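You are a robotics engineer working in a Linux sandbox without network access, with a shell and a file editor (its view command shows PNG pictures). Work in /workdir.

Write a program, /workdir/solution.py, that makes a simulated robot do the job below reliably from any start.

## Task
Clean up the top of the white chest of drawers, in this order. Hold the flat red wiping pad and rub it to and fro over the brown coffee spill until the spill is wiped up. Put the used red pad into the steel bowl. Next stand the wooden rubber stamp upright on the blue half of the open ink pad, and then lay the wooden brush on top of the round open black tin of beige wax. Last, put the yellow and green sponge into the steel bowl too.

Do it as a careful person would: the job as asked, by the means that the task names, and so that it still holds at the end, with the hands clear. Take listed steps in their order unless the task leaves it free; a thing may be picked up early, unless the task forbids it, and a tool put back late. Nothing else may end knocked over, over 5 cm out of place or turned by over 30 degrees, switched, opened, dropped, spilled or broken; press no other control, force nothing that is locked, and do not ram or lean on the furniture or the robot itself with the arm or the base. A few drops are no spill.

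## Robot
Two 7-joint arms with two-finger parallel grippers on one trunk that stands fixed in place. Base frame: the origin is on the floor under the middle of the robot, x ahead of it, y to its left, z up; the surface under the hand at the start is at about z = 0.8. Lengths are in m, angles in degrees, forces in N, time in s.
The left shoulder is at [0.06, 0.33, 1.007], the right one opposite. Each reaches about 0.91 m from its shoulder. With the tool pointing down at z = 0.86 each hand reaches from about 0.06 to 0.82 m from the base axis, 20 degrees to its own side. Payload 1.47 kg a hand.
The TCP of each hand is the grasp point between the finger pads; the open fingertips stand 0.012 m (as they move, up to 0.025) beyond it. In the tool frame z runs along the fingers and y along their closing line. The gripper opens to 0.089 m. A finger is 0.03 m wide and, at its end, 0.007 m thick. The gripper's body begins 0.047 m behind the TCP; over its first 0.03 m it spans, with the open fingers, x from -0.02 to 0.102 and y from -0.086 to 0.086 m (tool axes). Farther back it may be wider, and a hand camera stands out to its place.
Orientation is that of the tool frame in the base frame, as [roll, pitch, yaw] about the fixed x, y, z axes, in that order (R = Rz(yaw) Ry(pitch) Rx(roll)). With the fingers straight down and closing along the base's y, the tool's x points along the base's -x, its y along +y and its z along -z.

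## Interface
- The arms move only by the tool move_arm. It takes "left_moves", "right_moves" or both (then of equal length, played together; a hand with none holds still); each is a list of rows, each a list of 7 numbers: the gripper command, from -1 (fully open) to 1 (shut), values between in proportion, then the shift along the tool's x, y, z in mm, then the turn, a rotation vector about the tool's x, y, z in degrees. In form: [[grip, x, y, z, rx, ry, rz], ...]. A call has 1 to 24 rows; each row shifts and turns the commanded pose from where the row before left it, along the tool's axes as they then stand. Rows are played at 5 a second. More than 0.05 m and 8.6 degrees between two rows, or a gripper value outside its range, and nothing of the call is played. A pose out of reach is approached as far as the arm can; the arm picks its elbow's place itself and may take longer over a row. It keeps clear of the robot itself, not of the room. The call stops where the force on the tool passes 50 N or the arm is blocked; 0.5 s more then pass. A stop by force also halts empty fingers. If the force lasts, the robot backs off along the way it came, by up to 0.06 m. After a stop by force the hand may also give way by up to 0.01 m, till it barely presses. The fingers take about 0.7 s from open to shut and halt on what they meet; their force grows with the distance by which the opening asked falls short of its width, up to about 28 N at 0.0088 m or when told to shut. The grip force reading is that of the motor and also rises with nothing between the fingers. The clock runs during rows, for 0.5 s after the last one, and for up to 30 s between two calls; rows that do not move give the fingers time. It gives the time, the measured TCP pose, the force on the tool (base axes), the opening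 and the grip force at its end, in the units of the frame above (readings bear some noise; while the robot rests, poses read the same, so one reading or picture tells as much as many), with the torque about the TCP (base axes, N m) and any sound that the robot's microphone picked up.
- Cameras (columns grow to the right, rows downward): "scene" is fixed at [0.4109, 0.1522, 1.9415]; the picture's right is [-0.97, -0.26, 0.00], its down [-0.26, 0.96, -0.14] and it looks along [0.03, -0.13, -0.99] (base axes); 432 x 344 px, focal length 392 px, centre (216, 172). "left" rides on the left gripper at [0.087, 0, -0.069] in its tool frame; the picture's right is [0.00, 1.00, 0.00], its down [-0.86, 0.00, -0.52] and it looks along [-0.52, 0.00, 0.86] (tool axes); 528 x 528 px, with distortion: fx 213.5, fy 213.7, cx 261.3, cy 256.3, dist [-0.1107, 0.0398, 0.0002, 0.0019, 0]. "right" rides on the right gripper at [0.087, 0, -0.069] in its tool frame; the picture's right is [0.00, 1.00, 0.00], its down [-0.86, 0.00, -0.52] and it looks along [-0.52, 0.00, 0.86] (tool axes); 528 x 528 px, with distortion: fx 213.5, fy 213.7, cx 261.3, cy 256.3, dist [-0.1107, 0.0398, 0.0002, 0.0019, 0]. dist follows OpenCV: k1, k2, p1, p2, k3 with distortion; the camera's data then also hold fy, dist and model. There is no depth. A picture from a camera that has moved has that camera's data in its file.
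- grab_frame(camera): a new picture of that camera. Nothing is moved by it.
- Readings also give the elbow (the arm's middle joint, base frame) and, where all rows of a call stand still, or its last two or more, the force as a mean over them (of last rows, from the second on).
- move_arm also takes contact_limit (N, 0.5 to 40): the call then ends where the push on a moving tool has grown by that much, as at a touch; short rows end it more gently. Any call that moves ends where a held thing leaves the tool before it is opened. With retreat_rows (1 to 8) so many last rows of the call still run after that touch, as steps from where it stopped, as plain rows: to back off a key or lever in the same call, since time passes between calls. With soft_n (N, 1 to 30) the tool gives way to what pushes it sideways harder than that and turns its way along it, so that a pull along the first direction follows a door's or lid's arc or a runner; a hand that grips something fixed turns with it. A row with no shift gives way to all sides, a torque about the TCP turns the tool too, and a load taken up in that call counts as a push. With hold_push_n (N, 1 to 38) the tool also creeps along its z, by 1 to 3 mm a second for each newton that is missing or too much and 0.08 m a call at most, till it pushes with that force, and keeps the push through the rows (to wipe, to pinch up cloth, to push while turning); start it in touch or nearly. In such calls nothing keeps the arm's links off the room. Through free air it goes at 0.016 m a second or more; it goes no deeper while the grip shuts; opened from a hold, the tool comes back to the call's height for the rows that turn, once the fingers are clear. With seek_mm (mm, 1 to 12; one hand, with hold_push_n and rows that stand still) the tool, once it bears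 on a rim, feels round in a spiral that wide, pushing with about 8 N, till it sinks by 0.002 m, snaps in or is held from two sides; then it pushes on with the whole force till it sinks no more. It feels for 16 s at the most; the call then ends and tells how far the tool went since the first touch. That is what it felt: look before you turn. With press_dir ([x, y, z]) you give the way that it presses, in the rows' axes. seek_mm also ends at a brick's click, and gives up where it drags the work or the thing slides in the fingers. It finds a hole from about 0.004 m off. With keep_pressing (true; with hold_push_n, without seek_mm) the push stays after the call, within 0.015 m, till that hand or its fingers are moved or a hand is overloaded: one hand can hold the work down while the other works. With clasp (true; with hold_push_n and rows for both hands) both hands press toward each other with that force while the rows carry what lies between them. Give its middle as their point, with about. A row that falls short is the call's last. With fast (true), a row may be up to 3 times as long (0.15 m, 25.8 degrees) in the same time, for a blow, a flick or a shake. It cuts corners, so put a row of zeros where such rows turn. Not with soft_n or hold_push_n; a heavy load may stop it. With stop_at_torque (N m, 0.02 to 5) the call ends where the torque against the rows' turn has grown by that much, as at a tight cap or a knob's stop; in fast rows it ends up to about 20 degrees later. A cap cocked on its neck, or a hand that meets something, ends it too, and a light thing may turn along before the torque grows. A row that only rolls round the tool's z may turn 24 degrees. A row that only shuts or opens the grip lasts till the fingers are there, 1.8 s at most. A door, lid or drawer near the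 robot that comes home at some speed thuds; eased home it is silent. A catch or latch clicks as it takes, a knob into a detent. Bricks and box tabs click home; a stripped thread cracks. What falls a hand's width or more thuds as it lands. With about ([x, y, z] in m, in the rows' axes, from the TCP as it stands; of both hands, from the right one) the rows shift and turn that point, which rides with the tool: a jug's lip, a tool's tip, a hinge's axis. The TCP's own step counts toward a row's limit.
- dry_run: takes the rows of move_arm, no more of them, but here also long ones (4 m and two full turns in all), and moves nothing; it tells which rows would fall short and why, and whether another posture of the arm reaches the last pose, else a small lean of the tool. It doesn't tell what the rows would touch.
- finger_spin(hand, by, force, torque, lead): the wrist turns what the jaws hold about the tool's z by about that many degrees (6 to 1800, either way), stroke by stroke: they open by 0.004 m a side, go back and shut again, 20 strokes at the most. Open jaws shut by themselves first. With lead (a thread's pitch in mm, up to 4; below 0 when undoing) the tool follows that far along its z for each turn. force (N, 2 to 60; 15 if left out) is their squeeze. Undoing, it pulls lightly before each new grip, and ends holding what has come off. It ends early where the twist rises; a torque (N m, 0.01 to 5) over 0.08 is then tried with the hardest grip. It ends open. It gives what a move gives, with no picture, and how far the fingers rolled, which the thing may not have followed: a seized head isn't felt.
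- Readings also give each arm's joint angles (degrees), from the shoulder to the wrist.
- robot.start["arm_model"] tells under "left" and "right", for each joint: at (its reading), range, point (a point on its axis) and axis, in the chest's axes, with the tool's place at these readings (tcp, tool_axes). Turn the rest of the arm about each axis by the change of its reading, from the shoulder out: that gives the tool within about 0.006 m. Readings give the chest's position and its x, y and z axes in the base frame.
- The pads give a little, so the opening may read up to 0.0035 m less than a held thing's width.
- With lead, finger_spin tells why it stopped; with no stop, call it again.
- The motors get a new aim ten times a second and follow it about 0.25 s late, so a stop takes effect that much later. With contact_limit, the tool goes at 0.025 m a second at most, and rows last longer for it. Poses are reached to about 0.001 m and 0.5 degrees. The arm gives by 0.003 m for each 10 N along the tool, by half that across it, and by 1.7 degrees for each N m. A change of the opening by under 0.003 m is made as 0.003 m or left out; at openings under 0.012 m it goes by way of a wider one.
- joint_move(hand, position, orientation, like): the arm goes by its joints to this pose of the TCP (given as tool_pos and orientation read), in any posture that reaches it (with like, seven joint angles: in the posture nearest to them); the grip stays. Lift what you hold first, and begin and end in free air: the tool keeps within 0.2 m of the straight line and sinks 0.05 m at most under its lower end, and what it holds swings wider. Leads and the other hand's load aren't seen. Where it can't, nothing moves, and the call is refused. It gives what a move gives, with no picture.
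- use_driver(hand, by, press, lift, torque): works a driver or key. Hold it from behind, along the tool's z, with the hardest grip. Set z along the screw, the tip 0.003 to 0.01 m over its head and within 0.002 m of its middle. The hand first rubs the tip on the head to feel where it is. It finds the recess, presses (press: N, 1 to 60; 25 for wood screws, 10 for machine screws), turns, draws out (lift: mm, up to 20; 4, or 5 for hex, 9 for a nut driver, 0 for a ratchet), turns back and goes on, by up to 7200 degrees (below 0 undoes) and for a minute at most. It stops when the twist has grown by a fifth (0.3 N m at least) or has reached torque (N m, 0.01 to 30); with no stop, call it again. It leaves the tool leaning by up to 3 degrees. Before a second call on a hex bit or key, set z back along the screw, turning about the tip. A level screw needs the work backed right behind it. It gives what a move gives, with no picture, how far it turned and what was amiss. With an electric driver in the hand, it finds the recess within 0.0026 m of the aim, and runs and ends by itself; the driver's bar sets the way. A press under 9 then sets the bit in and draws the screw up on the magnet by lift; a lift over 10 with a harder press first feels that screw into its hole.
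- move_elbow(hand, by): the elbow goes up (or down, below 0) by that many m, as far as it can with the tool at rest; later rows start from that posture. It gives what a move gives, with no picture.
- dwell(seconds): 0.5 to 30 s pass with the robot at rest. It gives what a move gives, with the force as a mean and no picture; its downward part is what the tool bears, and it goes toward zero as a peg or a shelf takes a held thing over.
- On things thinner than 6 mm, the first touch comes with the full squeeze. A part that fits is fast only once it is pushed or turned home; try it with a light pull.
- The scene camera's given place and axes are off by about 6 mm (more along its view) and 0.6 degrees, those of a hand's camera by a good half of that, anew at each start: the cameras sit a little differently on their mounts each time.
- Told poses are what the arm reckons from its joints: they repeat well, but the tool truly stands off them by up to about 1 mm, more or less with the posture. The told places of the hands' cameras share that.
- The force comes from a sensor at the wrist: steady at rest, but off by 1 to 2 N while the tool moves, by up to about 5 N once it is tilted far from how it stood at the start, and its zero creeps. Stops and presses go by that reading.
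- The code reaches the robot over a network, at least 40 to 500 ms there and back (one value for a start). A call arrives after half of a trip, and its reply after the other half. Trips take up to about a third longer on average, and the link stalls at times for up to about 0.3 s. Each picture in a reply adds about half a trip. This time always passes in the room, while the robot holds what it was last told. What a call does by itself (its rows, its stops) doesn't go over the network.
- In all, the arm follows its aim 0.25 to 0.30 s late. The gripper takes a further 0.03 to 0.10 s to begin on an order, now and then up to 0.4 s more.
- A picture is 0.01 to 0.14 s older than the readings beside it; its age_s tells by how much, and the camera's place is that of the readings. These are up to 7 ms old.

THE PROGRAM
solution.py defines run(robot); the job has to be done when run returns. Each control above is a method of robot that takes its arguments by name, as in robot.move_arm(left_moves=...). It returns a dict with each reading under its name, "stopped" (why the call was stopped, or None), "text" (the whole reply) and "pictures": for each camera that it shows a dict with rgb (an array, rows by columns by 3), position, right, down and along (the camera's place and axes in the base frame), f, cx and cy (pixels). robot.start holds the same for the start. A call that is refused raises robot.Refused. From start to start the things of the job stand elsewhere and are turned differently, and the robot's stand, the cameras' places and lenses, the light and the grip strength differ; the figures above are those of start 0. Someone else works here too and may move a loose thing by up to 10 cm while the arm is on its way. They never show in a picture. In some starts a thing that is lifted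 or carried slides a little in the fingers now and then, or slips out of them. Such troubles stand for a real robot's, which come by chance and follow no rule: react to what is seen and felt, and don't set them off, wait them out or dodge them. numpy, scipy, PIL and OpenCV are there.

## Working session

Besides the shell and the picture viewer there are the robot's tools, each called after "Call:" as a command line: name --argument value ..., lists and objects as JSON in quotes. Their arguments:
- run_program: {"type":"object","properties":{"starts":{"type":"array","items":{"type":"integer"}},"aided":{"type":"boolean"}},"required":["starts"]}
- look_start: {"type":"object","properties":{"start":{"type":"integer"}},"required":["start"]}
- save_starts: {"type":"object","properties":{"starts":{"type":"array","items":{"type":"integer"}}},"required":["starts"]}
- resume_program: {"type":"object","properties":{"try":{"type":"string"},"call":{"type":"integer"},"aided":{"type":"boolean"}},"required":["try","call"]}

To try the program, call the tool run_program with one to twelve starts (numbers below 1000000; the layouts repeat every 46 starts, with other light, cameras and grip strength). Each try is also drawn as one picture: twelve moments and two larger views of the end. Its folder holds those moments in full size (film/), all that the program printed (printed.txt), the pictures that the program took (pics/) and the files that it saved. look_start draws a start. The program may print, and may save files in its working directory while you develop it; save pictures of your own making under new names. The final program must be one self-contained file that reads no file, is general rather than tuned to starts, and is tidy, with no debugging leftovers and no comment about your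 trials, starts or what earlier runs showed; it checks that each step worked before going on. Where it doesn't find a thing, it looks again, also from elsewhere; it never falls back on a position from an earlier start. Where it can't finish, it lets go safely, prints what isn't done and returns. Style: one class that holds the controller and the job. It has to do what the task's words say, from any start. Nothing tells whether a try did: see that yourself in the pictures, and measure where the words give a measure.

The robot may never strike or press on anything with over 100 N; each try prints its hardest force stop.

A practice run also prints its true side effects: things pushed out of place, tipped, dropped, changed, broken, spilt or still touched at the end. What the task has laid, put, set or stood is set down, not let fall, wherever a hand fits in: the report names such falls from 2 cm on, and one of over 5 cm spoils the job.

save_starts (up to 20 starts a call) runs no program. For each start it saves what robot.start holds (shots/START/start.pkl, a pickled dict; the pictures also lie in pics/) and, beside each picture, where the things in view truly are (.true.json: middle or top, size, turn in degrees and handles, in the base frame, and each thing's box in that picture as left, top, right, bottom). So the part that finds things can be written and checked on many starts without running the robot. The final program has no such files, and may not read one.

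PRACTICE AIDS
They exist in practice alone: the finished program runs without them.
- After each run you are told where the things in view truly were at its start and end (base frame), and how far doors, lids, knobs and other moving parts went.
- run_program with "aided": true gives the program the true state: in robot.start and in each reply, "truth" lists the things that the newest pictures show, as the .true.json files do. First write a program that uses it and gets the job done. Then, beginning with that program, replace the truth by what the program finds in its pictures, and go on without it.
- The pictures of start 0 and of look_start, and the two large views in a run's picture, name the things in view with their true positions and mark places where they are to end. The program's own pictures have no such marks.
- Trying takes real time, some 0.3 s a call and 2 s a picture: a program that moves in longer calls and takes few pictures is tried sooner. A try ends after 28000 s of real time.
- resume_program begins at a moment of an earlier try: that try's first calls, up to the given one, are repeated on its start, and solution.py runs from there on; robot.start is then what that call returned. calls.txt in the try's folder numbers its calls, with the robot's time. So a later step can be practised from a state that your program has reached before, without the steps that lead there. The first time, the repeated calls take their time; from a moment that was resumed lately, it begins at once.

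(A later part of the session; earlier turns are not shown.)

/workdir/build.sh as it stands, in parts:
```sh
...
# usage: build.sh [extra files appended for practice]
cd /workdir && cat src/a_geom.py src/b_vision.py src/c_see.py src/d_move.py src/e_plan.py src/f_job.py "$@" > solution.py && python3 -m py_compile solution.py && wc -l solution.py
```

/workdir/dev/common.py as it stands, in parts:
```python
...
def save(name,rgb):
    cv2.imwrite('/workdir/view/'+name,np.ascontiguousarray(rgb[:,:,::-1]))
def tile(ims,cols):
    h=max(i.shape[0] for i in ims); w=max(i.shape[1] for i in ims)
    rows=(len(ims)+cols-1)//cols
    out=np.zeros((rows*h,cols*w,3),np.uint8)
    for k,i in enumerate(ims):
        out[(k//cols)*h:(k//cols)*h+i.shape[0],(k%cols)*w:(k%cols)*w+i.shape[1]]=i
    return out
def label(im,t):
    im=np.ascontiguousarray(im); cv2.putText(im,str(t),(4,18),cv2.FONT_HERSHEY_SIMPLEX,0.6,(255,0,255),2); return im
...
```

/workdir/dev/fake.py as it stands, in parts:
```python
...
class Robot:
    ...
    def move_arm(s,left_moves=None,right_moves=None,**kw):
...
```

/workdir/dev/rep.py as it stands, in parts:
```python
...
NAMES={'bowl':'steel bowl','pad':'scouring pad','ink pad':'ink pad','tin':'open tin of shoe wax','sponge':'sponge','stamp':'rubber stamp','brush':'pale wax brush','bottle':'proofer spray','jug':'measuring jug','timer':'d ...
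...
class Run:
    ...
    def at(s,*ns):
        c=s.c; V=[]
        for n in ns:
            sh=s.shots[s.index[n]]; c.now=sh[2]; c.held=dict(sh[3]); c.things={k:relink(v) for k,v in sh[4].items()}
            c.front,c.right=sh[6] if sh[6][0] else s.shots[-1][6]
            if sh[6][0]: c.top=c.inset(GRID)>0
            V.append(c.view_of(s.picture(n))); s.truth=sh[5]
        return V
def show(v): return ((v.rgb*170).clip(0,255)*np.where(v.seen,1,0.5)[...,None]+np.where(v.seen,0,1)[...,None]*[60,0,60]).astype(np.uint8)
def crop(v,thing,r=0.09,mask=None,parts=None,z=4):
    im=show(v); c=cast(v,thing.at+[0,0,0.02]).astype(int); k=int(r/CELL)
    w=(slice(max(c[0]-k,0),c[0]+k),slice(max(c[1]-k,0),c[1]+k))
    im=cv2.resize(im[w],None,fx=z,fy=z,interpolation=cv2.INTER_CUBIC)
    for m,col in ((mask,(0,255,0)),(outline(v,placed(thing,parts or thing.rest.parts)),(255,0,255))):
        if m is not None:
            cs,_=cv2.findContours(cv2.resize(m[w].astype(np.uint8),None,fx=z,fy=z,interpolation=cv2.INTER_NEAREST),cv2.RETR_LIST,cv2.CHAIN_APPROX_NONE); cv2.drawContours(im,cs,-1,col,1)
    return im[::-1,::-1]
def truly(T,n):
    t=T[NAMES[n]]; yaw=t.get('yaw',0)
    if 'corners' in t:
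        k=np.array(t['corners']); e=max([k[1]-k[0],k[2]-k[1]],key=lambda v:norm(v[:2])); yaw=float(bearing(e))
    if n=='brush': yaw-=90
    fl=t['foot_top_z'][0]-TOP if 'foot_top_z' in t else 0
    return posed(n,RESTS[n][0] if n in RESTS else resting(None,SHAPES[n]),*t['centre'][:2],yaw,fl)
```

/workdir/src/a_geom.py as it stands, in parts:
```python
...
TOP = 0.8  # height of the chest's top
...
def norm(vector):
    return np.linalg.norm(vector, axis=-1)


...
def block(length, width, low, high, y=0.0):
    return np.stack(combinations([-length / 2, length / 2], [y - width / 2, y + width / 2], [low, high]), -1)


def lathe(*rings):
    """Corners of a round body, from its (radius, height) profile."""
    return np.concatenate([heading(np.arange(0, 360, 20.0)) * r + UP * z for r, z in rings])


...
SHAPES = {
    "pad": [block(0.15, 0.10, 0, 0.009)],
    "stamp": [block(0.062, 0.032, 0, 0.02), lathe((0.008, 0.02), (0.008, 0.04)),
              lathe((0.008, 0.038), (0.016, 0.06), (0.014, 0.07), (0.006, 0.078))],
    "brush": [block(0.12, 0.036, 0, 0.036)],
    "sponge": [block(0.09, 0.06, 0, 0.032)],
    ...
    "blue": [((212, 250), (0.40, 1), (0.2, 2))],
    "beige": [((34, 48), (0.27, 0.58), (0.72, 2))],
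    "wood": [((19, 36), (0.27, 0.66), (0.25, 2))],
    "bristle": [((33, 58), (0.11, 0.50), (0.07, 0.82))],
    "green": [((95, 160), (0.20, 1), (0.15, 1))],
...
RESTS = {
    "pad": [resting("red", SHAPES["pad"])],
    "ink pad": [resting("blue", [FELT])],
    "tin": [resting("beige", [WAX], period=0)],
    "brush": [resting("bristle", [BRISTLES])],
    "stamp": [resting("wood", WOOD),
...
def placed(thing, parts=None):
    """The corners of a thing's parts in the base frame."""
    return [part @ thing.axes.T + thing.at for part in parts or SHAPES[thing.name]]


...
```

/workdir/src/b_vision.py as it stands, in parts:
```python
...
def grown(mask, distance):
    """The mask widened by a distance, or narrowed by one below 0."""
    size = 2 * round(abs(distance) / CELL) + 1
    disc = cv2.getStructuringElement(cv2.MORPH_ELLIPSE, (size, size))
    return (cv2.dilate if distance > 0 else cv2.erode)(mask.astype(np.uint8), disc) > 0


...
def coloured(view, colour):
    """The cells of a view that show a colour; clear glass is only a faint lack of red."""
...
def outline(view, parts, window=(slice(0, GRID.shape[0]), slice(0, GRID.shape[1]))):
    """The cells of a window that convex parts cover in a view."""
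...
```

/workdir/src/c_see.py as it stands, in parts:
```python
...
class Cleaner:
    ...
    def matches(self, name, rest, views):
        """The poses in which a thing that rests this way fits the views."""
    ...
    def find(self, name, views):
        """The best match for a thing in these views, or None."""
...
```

View /workdir/view/m.png

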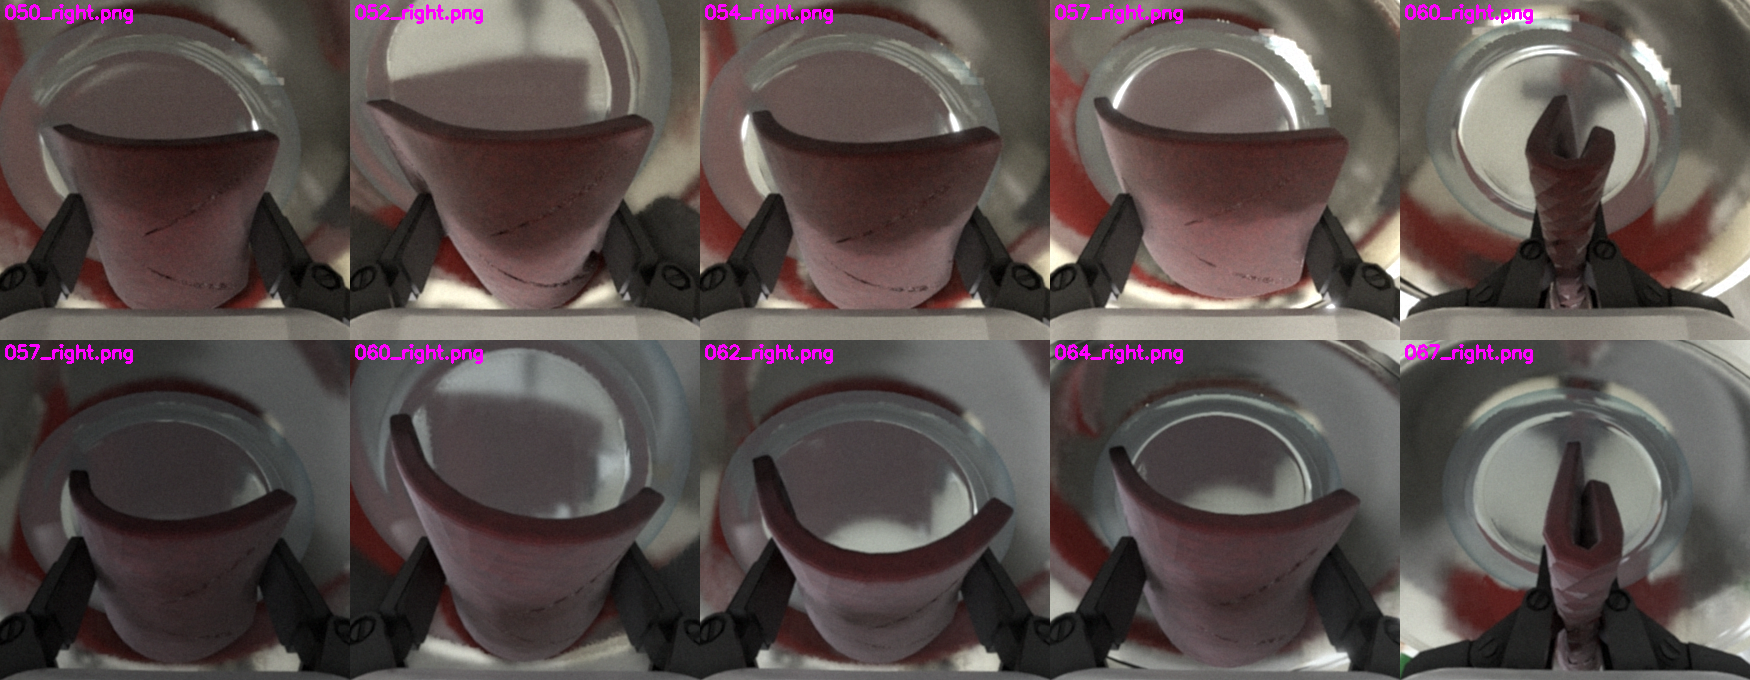

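```bash
cd /workdir && cat > solution.py <<'EOF'
def run(robot):
    def go(rows,**k):
        r=robot.move_arm(right_moves=rows,**k); print(r['right_tool_pos'],r['right_ft_force'],r['right_finger_gap'],r['right_grasp_force'],r['stopped']); return r
    def pic(): robot.grab_frame(camera='right')
    pic()
    go([[1,0,6,0,0,0,0],[0.6,0,6,0,0,0,0],[0.2,0,6,-2,0,0,0]]); pic()
    go([[0.2,0,5,-2,0,0,0],[-0.4,0,4,-2,0,0,0],[-1,0,0,-2,0,0,0]]); pic()
    go([[-1,0,0,-10,0,0,0]]*2); pic()
    go([[1,0,0,0,0,0,0]]); pic()
EOF
```

```text
(no output)
```

Call:
resume_program --try "014_start10" --call 43

```text
start 10: the program ran to its end; ended at 79 s after 9 calls; force stops 0; side effects: scouring pad is still touched; picture: runs/017_start10/film.png
truly, at the start (base frame, m): scouring pad middle [0.353, -0.181, 0.805], turned -96.0 degrees; steel bowl middle [0.592, -0.358, 0.848], turned -68.0 degrees; rubber stamp middle [0.543, 0.166, 0.839], turned 154.0 degrees; ink pad middle [0.547, 0.068, 0.807], turned 163.0 degrees; pale wax brush middle [0.579, -0.131, 0.818], turned -125.0 degrees; open tin of shoe wax middle [0.731, -0.11, 0.809], turned 180.0 degrees; sponge middle [0.728, 0.12, 0.816]; proofer spray trigger middle [0.38, -0.401, 0.98], turned to -0.0 degrees (shut 0.0, open 20.0); proofer spray middle [0.38, -0.432, 0.912], turned -90.0 degrees; job card middle [0.38, 0.25, 0.801], turned -85.0 degrees; ink pad lid middle [0.525, -0.001, 0.802], turned to 180.0 degrees (shut 0.0, open 180.0); dial middle [0.66, 0.25, 0.848], turned to 0.0 degrees (shut 0.0, open 355.0); measuring jug middle [0.585, 0.39, 0.872], turned 0.0 degrees; kitchen timer middle [0.66, 0.25, 0.817], turned -90.0 degrees; top right supply chest drawer middle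 [0.471, -0.237, 0.68], slid to 0.0 (shut 0.0, open 0.393)
truly, at the end (base frame, m): scouring pad middle [0.592, -0.359, 0.825]; steel bowl middle [0.593, -0.359, 0.848], turned -68.0 degrees; rubber stamp middle [0.543, 0.166, 0.839], turned 154.0 degrees; ink pad middle [0.56, 0.09, 0.807], turned 163.0 degrees; pale wax brush middle [0.579, -0.131, 0.818], turned -125.0 degrees; open tin of shoe wax middle [0.731, -0.11, 0.809], turned 180.0 degrees; sponge middle [0.728, 0.12, 0.816], turned -82.0 degrees; plug middle [0.732, -0.59, 0.873], turned -90.0 degrees; proofer spray middle [0.38, -0.432, 0.912], turned -90.0 degrees; top right supply chest drawer middle [0.471, -0.237, 0.68], slid to 0.0 (shut 0.0, open 0.393); measuring jug middle [0.585, 0.39, 0.872], turned 0.0 degrees; job card middle [0.38, 0.25, 0.801], turned -85.0 degrees; navy shoelace middle [0.423, 0.427, 0.802]; hot tap middle [0.735, -0.746, 0.931], turned to 0.0 degrees (shut 0.0, open 85.0); ink pad lid middle [0.538, 0.02, 0.802], turned to 180.0 degrees (shut 0.0, open 180.0); dial middle [0.66, 0.25, 0.848], turned to 0.0 degrees (shut 0.0, open 355.0)
truly, parts that move: proofer spray trigger turns from 0 (shut) to 20 (open) degrees: -0 at the start, -0 to -0 on the way, -0 at the end; ink pad lid turns from 0 (shut) to 180 (open) degrees: 180 at the start, 180 to 180 on the way, 180 at the end; dial turns from 0 (shut) to 355 (open) degrees: 0 at the start, 0 to 0 on the way, 0 at the end; top right supply chest drawer slides from 0 (shut) to 393 (open) mm: 0 at the start, 0 to 0 on the way, 0 at the end; top left supply chest drawer slides from 0 (shut) to 393 (open) mm: 0 at the start, 0 to 0 on the way, 0 at the end; second right supply chest drawer slides from 0 (shut) to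 393 (open) mm: 0 at the start, 0 to 0 on the way, 0 at the end; hot tap turns from 0 (shut) to 85 (open) degrees: 0 at the start, 0 to 0 on the way, 0 at the end; tap spout turns from 0 (shut) to 60 (open) degrees: 0 at the start, 0 to 0 on the way, 0 at the end
[0.6157, -0.3644, 0.8593] [0.4, -0.2, 0.5] 0.036 0.7 None
[0.6228, -0.3683, 0.8648] [-1.8, 0.8, -0.4] 0.0883 0.1 None
[0.6236, -0.3686, 0.8859] [0.1, -0.3, 0.1] 0.0888 0.1 None
[0.6237, -0.3686, 0.886] [0.5, -0.4, 0.6] 0.0017 20.6 None
```

```bash
cd /workdir/dev && cat > w.py <<'EOF'
"""usage: w.py n run... -> last n right-camera pictures of each run, cropped"""
import glob,os,sys
from common import *
ims=[]; n=int(sys.argv[1])
for run in sys.argv[2:]:
    fs=sorted(glob.glob(f'/workdir/runs/{run}/pics/*right.png'))[-n:]
    ims+=[label((255*(cv2.imread(f)[100:440,90:440,::-1]/255.)**0.7).astype(np.uint8),run[4:]+' '+os.path.basename(f)[:3]) for f in fs]
save('m.png',tile(ims,n))
EOF
python3 w.py 5 017_start10
```

```text
(no output)
```

View /workdir/view/m.png

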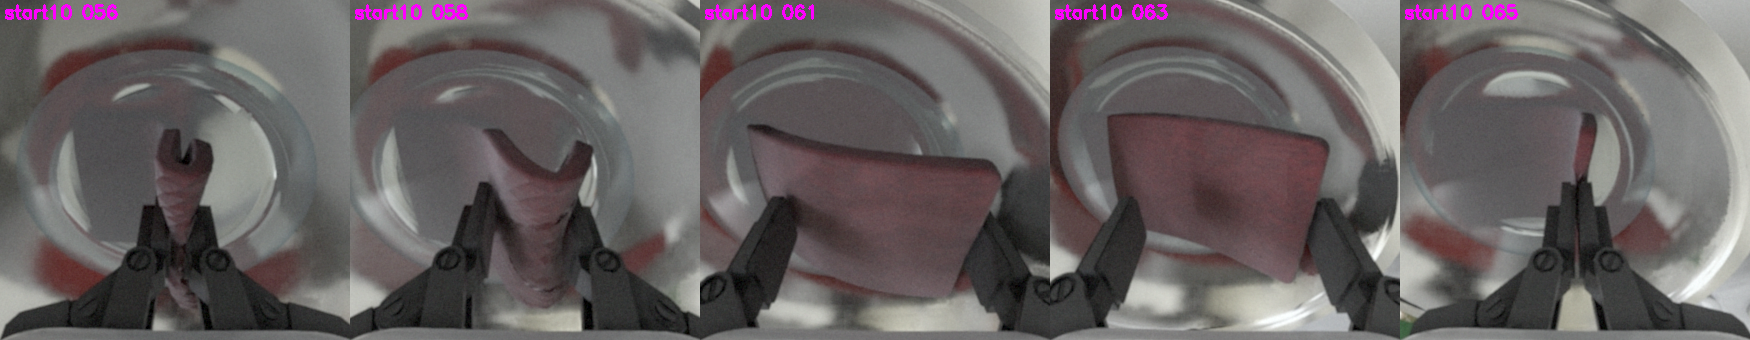

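```bash
cd /workdir/dev && cat > c1.py <<'EOF'
from rep import *
rows=[]
for run in ['013_start0','013_start1']+['014_start%d'%s for s in (2,3,4,5,8,10)]:
    R=Run(run); last=[]; out={'tin':[], 'brush':[], 'stamp':[], 'sponge':[]}
    for n in R.index:
        sh=R.shots[R.index[n]]; p=np.array(sh[1]['position'])
        key=(p.round(2).tobytes(),len(sh[4]))
        if key in last: continue
        last.append(key)
        v,=R.at(n); T=R.truth
        if any(NAMES[k] not in T for k in ('tin','brush')): continue
        tin=truly(T,'tin'); br=truly(T,'brush')
        m=(outline(v,placed(tin,[lathe((0.022,0.016))]))>0)&grown(v.seen,-0.006)&~grown(outline(v,placed(br))>0,0.008)
        if m.sum()>60: out['tin'].append([np.median(a[m]) for a in v.hsv]+[norm(p-tin.at)])
        if not any(l and l.name=='brush' for l in sh[3].values()):
            m=(outline(v,placed(br,[block(0.09,0.018,0.02,0.03)]))>0)&grown(v.seen,-0.006)
            if m.sum()>100: out['brush'].append([np.median(a[m]) for a in v.hsv]+[np.percentile(v.hsv[2][m],90)])
    for k in ('tin','brush'):
        a=np.array(out[k]); print(run,k,len(a),'min',a.min(0),'p10',np.percentile(a,10,0),'med',np.median(a,0),'max',a.max(0))
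EOF
python3 c1.py
```

```text
013_start0 tin 16 min [40.311  0.399  0.771  0.238] p10 [40.496  0.4    0.822  0.416] med [41.82   0.406  0.906  0.646] max [42.191  0.422  0.938  0.712]
013_start0 brush 25 min [40.024  0.244  0.243  0.356] p10 [40.771  0.254  0.275  0.363] med [41.161  0.279  0.338  0.414] max [41.903  0.321  0.479  0.585]
013_start1 tin 14 min [40.699  0.406  0.814  0.244] p10 [41.355  0.406  0.825  0.265] med [42.289  0.408  0.915  0.629] max [42.78   0.42   0.944  0.743]
013_start1 brush 25 min [41.084  0.259  0.222  0.326] p10 [41.692  0.262  0.285  0.391] med [42.406  0.278  0.375  0.441] max [43.412  0.365  0.442  0.559]
014_start2 tin 26 min [40.224  0.396  0.656  0.221] p10 [40.618  0.404  0.696  0.234] med [41.006  0.411  0.83   0.65 ] max [41.953  0.426  0.996  1.227]
014_start2 brush 24 min [41.408  0.243  0.226  0.305] p10 [41.556  0.255  0.254  0.384] med [42.104  0.274  0.327  0.418] max [43.72   0.331  0.465  0.538]
014_start3 tin 21 min [40.302  0.3    0.646  0.233] p10 [40.535  0.4    0.672  0.25 ] med [40.778  0.406  0.894  0.653] max [41.416  0.42   0.928  1.209]
014_start3 brush 19 min [41.429  0.247  0.217  0.311] p10 [41.62   0.252  0.253  0.352] med [42.293  0.265  0.341  0.464] max [43.429  0.322  0.413  0.519]
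014_start4 tin 20 min [39.655  0.405  0.641  0.232] p10 [39.742  0.41   0.808  0.436] med [39.986  0.416  0.908  0.605] max [41.175  0.429  0.951  1.239]
014_start4 brush 27 min [39.482  0.239  0.21   0.297] p10 [40.193  0.268  0.251  0.336] med [41.21   0.295  0.304  0.417] max [43.217  0.346  0.609  0.699]
014_start5 tin 17 min [39.963  0.399  0.68   0.237] p10 [40.184  0.42   0.757  0.243] med [40.766  0.424  0.89   0.668] max [42.418  0.444  0.933  0.687]
014_start5 brush 25 min [39.064  0.266  0.2    0.309] p10 [40.457  0.282  0.233  0.354] med [40.98   0.321  0.343  0.412] max [42.165  0.407  0.439  0.518]
014_start8 tin 17 min [39.971  0.404  0.806  0.211] p10 [40.541  0.406  0.807  0.236] med [41.781  0.413  0.882  0.607] max [42.423  0.424  0.94   0.633]
014_start8 brush 16 min [40.547  0.244  0.221  0.31 ] p10 [40.997  0.247  0.257  0.345] med [41.357  0.281  0.341  0.444] max [43.251  0.333  0.475  0.554]
014_start10 tin 22 min [39.969  0.358  0.604  0.191] p10 [40.562  0.402  0.635  0.23 ] med [40.906  0.413  0.836  0.597] max [41.64   0.425  0.958  1.134]
014_start10 brush 37 min [39.128  0.253  0.21   0.297] p10 [40.249  0.256  0.274  0.361] med [41.825  0.269  0.33   0.432] max [42.992  0.353  0.425  0.509]
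```

```bash
cd /workdir && python3 - <<'EOF'
def sub(f,a,b,n=1):
    s=open(f).read(); assert s.count(a)>=1,(f,a); assert n!=1 or s.count(a)==1,(f,a,s.count(a)); open(f,'w').write(s.replace(a,b))
A='src/a_geom.py'
sub(A,'"beige": [((34, 48), (0.27, 0.58), (0.72, 2))],','"beige": [((36, 46), (0.31, 0.54), (0.5, 2))],')
sub(A,'"bristle": [((33, 58), (0.11, 0.50), (0.07, 0.82))],','"bristle": [((33, 58), (0.11, 0.50), (0.07, 0.5)), ((33, 58), (0.11, 0.31), (0.5, 0.82))],')
EOF
cd dev && cat > c2.py <<'EOF'
from rep import *
ims=[]
for run,ns in (('014_start10',(148,149,151,172,180,181)),('014_start2',(145,146,149,150,157,158)),('014_start5',())):
    R=Run(run)
    for n in ns:
        v,=R.at(n); br=truly(R.truth,'brush')
        ims.append(label(crop(v,br,0.085,coloured(v,'bristle'),z=3),n))
        t=R.c.find('brush',[v]); print(run,n,t and (round(t.quality,2),round(t.shown,2),round(norm((t.at-br.at)[:2])*1000)))
save('m.png',tile(ims,6))
EOF
python3 c2.py; sed -n '/PICK brush/,$p' ../runs/014_start5/log.txt | cut -c1-150 | grep -v "SURVEY\|    \. " | head -32
```

```text
014_start10 148 (np.float64(0.57), np.float64(1.0), 15)
014_start10 149 (np.float64(0.83), np.float64(1.0), 11)
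014_start10 151 None
014_start10 172 (np.float64(0.77), np.float64(1.0), 11)
014_start10 180 (np.float64(0.52), np.float64(1.0), 7)
014_start10 181 (np.float64(0.61), np.float64(1.0), 15)
014_start2 145 (np.float64(0.75), np.float64(1.0), 7)
014_start2 146 (np.float64(0.82), np.float64(1.0), 11)
014_start2 149 (np.float64(0.66), np.float64(1.0), 8)
014_start2 150 None
014_start2 157 (np.float64(0.76), np.float64(1.0), 6)
014_start2 158 None
[63 110s] PICK brush left [  0.636  -0.104   0.832 318.5    40.      0.   ] -> [  0.772   0.009   0.85  -60.     40.      0.   ]
[68 120s]   see 2 bow q0.44 e2 | sta - | bru q0.77 e3 a-0 | spo - | ink - | tin q0.91 e3 cpu0.3
[75 132s]   see 2 bow q0.43 e3 | sta - | spo q0.81 e10! | ink - | tin - cpu0.2
[75 132s] SIGHT tin
[78 134s]   see 2 bow q0.44 e3 | sta - | spo q0.80 e11! | ink - | tin - cpu0.2
[79 134s]   see 1 bow - | sta - | spo - | ink - | tin q0.60 e26! cpu0.2
[82 138s]   see 2 bow q0.43 e3 | sta - | spo q0.80 e10! | ink - | tin - cpu0.2
[82 138s] SIGHT tin
[85 140s]   see 2 bow q0.44 e3 | sta - | spo q0.80 e10! | ink - | tin - cpu0.2
[86 140s]   see 1 bow - | sta - | spo - | ink - | tin - cpu0.1
[87 140s]   see 1 bow q0.52 e9 | sta - | spo - | ink - | tin - cpu0.1
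[87 140s] TROUBLE can't see the tin ['advance', 'bring', 'put', 'sight', 'sight']
[90 144s]   see 2 bow q0.44 e4 | sta - | spo - | ink - | tin - cpu0.3
[90 144s] LOWER brush [  0.669  -0.123   0.832 -60.     40.      0.   ]
[98 158s]   see 2 bow q0.47 e2 | sta q0.81 e5 a-2 | bru q0.73 e2 a2 | spo q0.87 e2 | ink q0.78 e8 a0 | tin q0.88 e5 cpu0.3
[98 158s]   done: ['pad', 'stamp']
[98 158s] PICK brush left [  0.669  -0.122   0.832 301.5    40.      0.   ] -> [  0.771   0.009   0.85  -60.     40.      0.   ]
[101 164s]   see 2 bow q0.45 e1 | sta - | bru q0.81 e3 a0 | spo q0.83 e4 | ink - | tin q0.89 e3 cpu0.2
[108 174s]   see 2 bow q0.43 e3 | sta - | spo q0.80 e10! | ink - | tin - cpu0.2
[108 174s] SIGHT tin
[111 177s]   see 2 bow q0.44 e3 | sta - | spo q0.79 e10! | ink - | tin q0.67 e17! cpu0.2
[112 180s] LOWER brush [  0.759   0.005   0.85  -60.     40.      0.   ]
[119 190s]   see 2 bow q0.47 e2 | sta q0.82 e5 a0 | bru q0.70 e498! a61 | spo q0.86 e1 | ink q0.78 e9 a0 | tin - cpu0.3
[119 190s]   done: ['pad', 'stamp']
[119 190s] SEEK {'tin'}
[122 197s]   see 3 bow q0.48 e2 | sta q0.85 e4 a-2 | bru q0.70 e498! a61 | spo q0.90 e1 | ink q0.86 e7 a0 | tin - cpu0.4
[125 202s]   see 4 bow q0.51 e4 | sta q0.82 e4 a0 | bru q0.59 e495! a55 | spo q0.87 e2 | ink q0.82 e7 a1 | tin - cpu0.6
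[128 206s]   see 5 bow q0.51 e4 | sta q0.84 e4 a-1 | bru q0.59 e495! a55 | spo q0.89 e2 | ink q0.83 e7 a1 | tin - cpu0.7
[131 212s]   see 6 bow q0.52 e4 | sta q0.81 e4 a2 | bru q0.62 e495! a53 | spo q0.87 e1 | ink q0.79 e7 a0 | tin - cpu1.0
[132 212s]   see 1 bow q0.52 e9 | sta q0.86 e8 a-1 | bru q0.69 e500! a61 | spo q0.91 e7 | ink q0.81 e8 a2 | tin - cpu0.1
[132 212s] TROUBLE can't find the tin ['advance', 'seek', 'seek']
[134 212s]   see 2 bow q0.47 e2 | sta q0.83 e5 a-1 | bru q0.69 e498! a62 | spo q0.87 e2 | ink q0.80 e9! a2 | tin - cpu0.3
```

View /workdir/view/m.png

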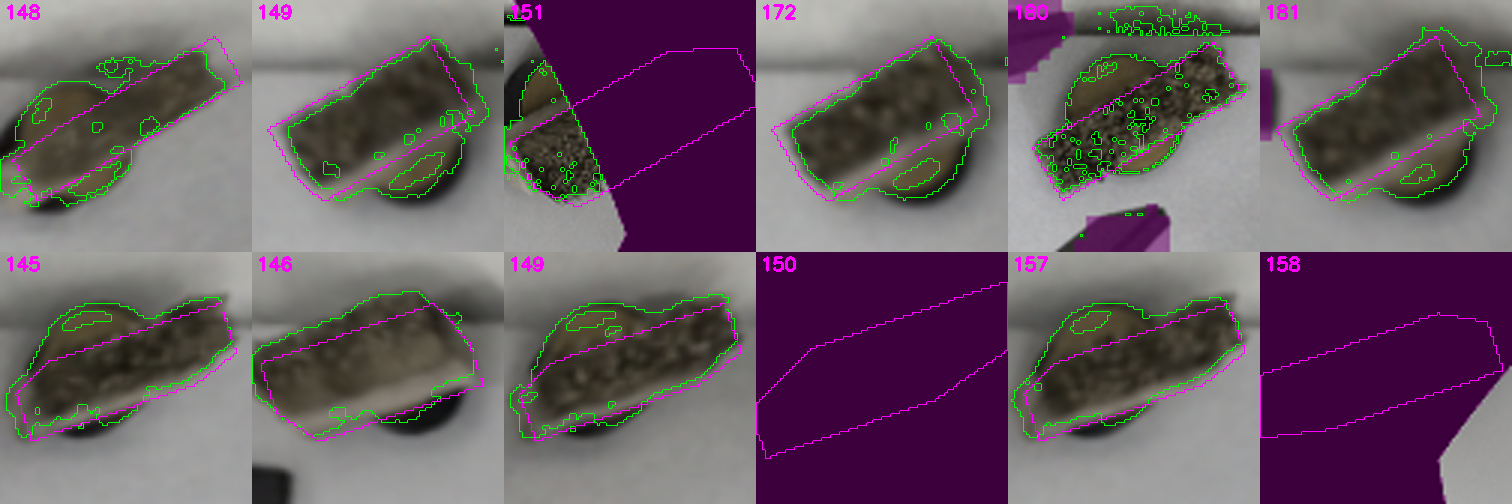

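```bash
cd /workdir/dev && cat > c3.py <<'EOF'
from rep import *
R=Run('014_start5'); V=R.at(118,119)
print([(round(t.quality,2),t.at,round(t.yaw)) for t in R.c.matches('brush',RESTS['brush'][0],V)], R.c.things['brush'].at, R.truth['pale wax brush']['centre'])
ims=[]
for v in V:
    im=show(v); m=coloured(v,'bristle')
    cs,_=cv2.findContours(m.astype(np.uint8),cv2.RETR_LIST,cv2.CHAIN_APPROX_NONE); im=np.ascontiguousarray(im); cv2.drawContours(im,cs,-1,(0,255,0),1)
    ims.append(im[30:440,40:700][::-1,::-1])
save('m.png',tile(ims,2))
EOF
python3 c3.py
```

```text
[(np.float64(0.56), array([ 0.763, -0.005,  0.818]), 122), (np.float64(0.56), array([ 0.762, -0.004,  0.818]), 117), (np.float64(0.69), array([ 0.716, -0.504,  0.8  ]), 0)] [ 0.767 -0.008  0.818] [0.767, -0.009, 0.836]
```

View /workdir/view/m.png

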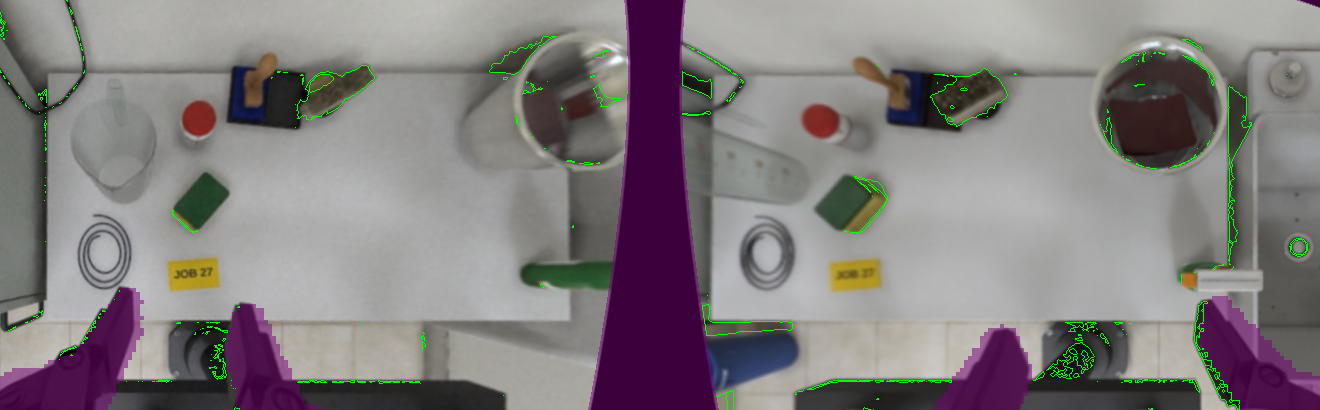

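```bash
cd /workdir/dev && cat > c4.py <<'EOF'
from rep import *
R=Run('014_start10'); ims=[]
for n in (148,159,160,162,171,172,174,183,184,238,239,197):
    v,=R.at(n); t=truly(R.truth,'sponge'); t.at[2]=TOP
    ims.append(label(crop(v,t,0.085,coloured(v,'sponge'),parts=SHAPES['sponge'],z=3),n))
    m=(outline(v,placed(t,[block(0.04,0.03,0.02,0.03)]))>0)&v.seen
    if m.any(): print(n,[np.percentile(a[m],[10,50,90]).round(2) for a in v.hsv])
save('m.png',tile(ims,6))
EOF
python3 c4.py
```

```text
148 [array([128.91, 131.72, 135.28]), array([0.39, 0.41, 0.43]), array([0.34, 0.35, 0.37])]
159 [array([ 48.68, 134.65, 142.09]), array([0.21, 0.28, 0.52]), array([0.37, 0.47, 0.96])]
160 [array([ 50.04, 135.76, 141.57]), array([0.17, 0.21, 0.5 ]), array([0.44, 0.5 , 0.88])]
162 [array([46.51, 47.66, 48.75]), array([0.54, 0.58, 0.6 ]), array([0.56, 0.62, 0.99])]
171 [array([47.25, 47.82, 48.54]), array([0.55, 0.56, 0.57]), array([0.95, 0.97, 0.98])]
172 [array([48.09, 48.63, 49.26]), array([0.55, 0.56, 0.56]), array([0.97, 0.97, 0.98])]
174 [array([47.53, 48.42, 49.25]), array([0.54, 0.55, 0.56]), array([1.02, 1.04, 1.06])]
183 [array([47.03, 47.74, 48.49]), array([0.55, 0.56, 0.58]), array([0.93, 0.95, 0.96])]
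184 [array([47.43, 48.1 , 48.7 ]), array([0.56, 0.56, 0.57]), array([0.94, 0.95, 0.97])]
238 [array([46.32, 47.2 , 48.11]), array([0.56, 0.57, 0.58]), array([0.9 , 0.92, 0.93])]
239 [array([47.36, 47.94, 48.64]), array([0.55, 0.56, 0.57]), array([0.91, 0.92, 0.93])]
197 [array([47.  , 47.69, 48.38]), array([0.52, 0.57, 0.58]), array([0.94, 0.97, 0.98])]
```

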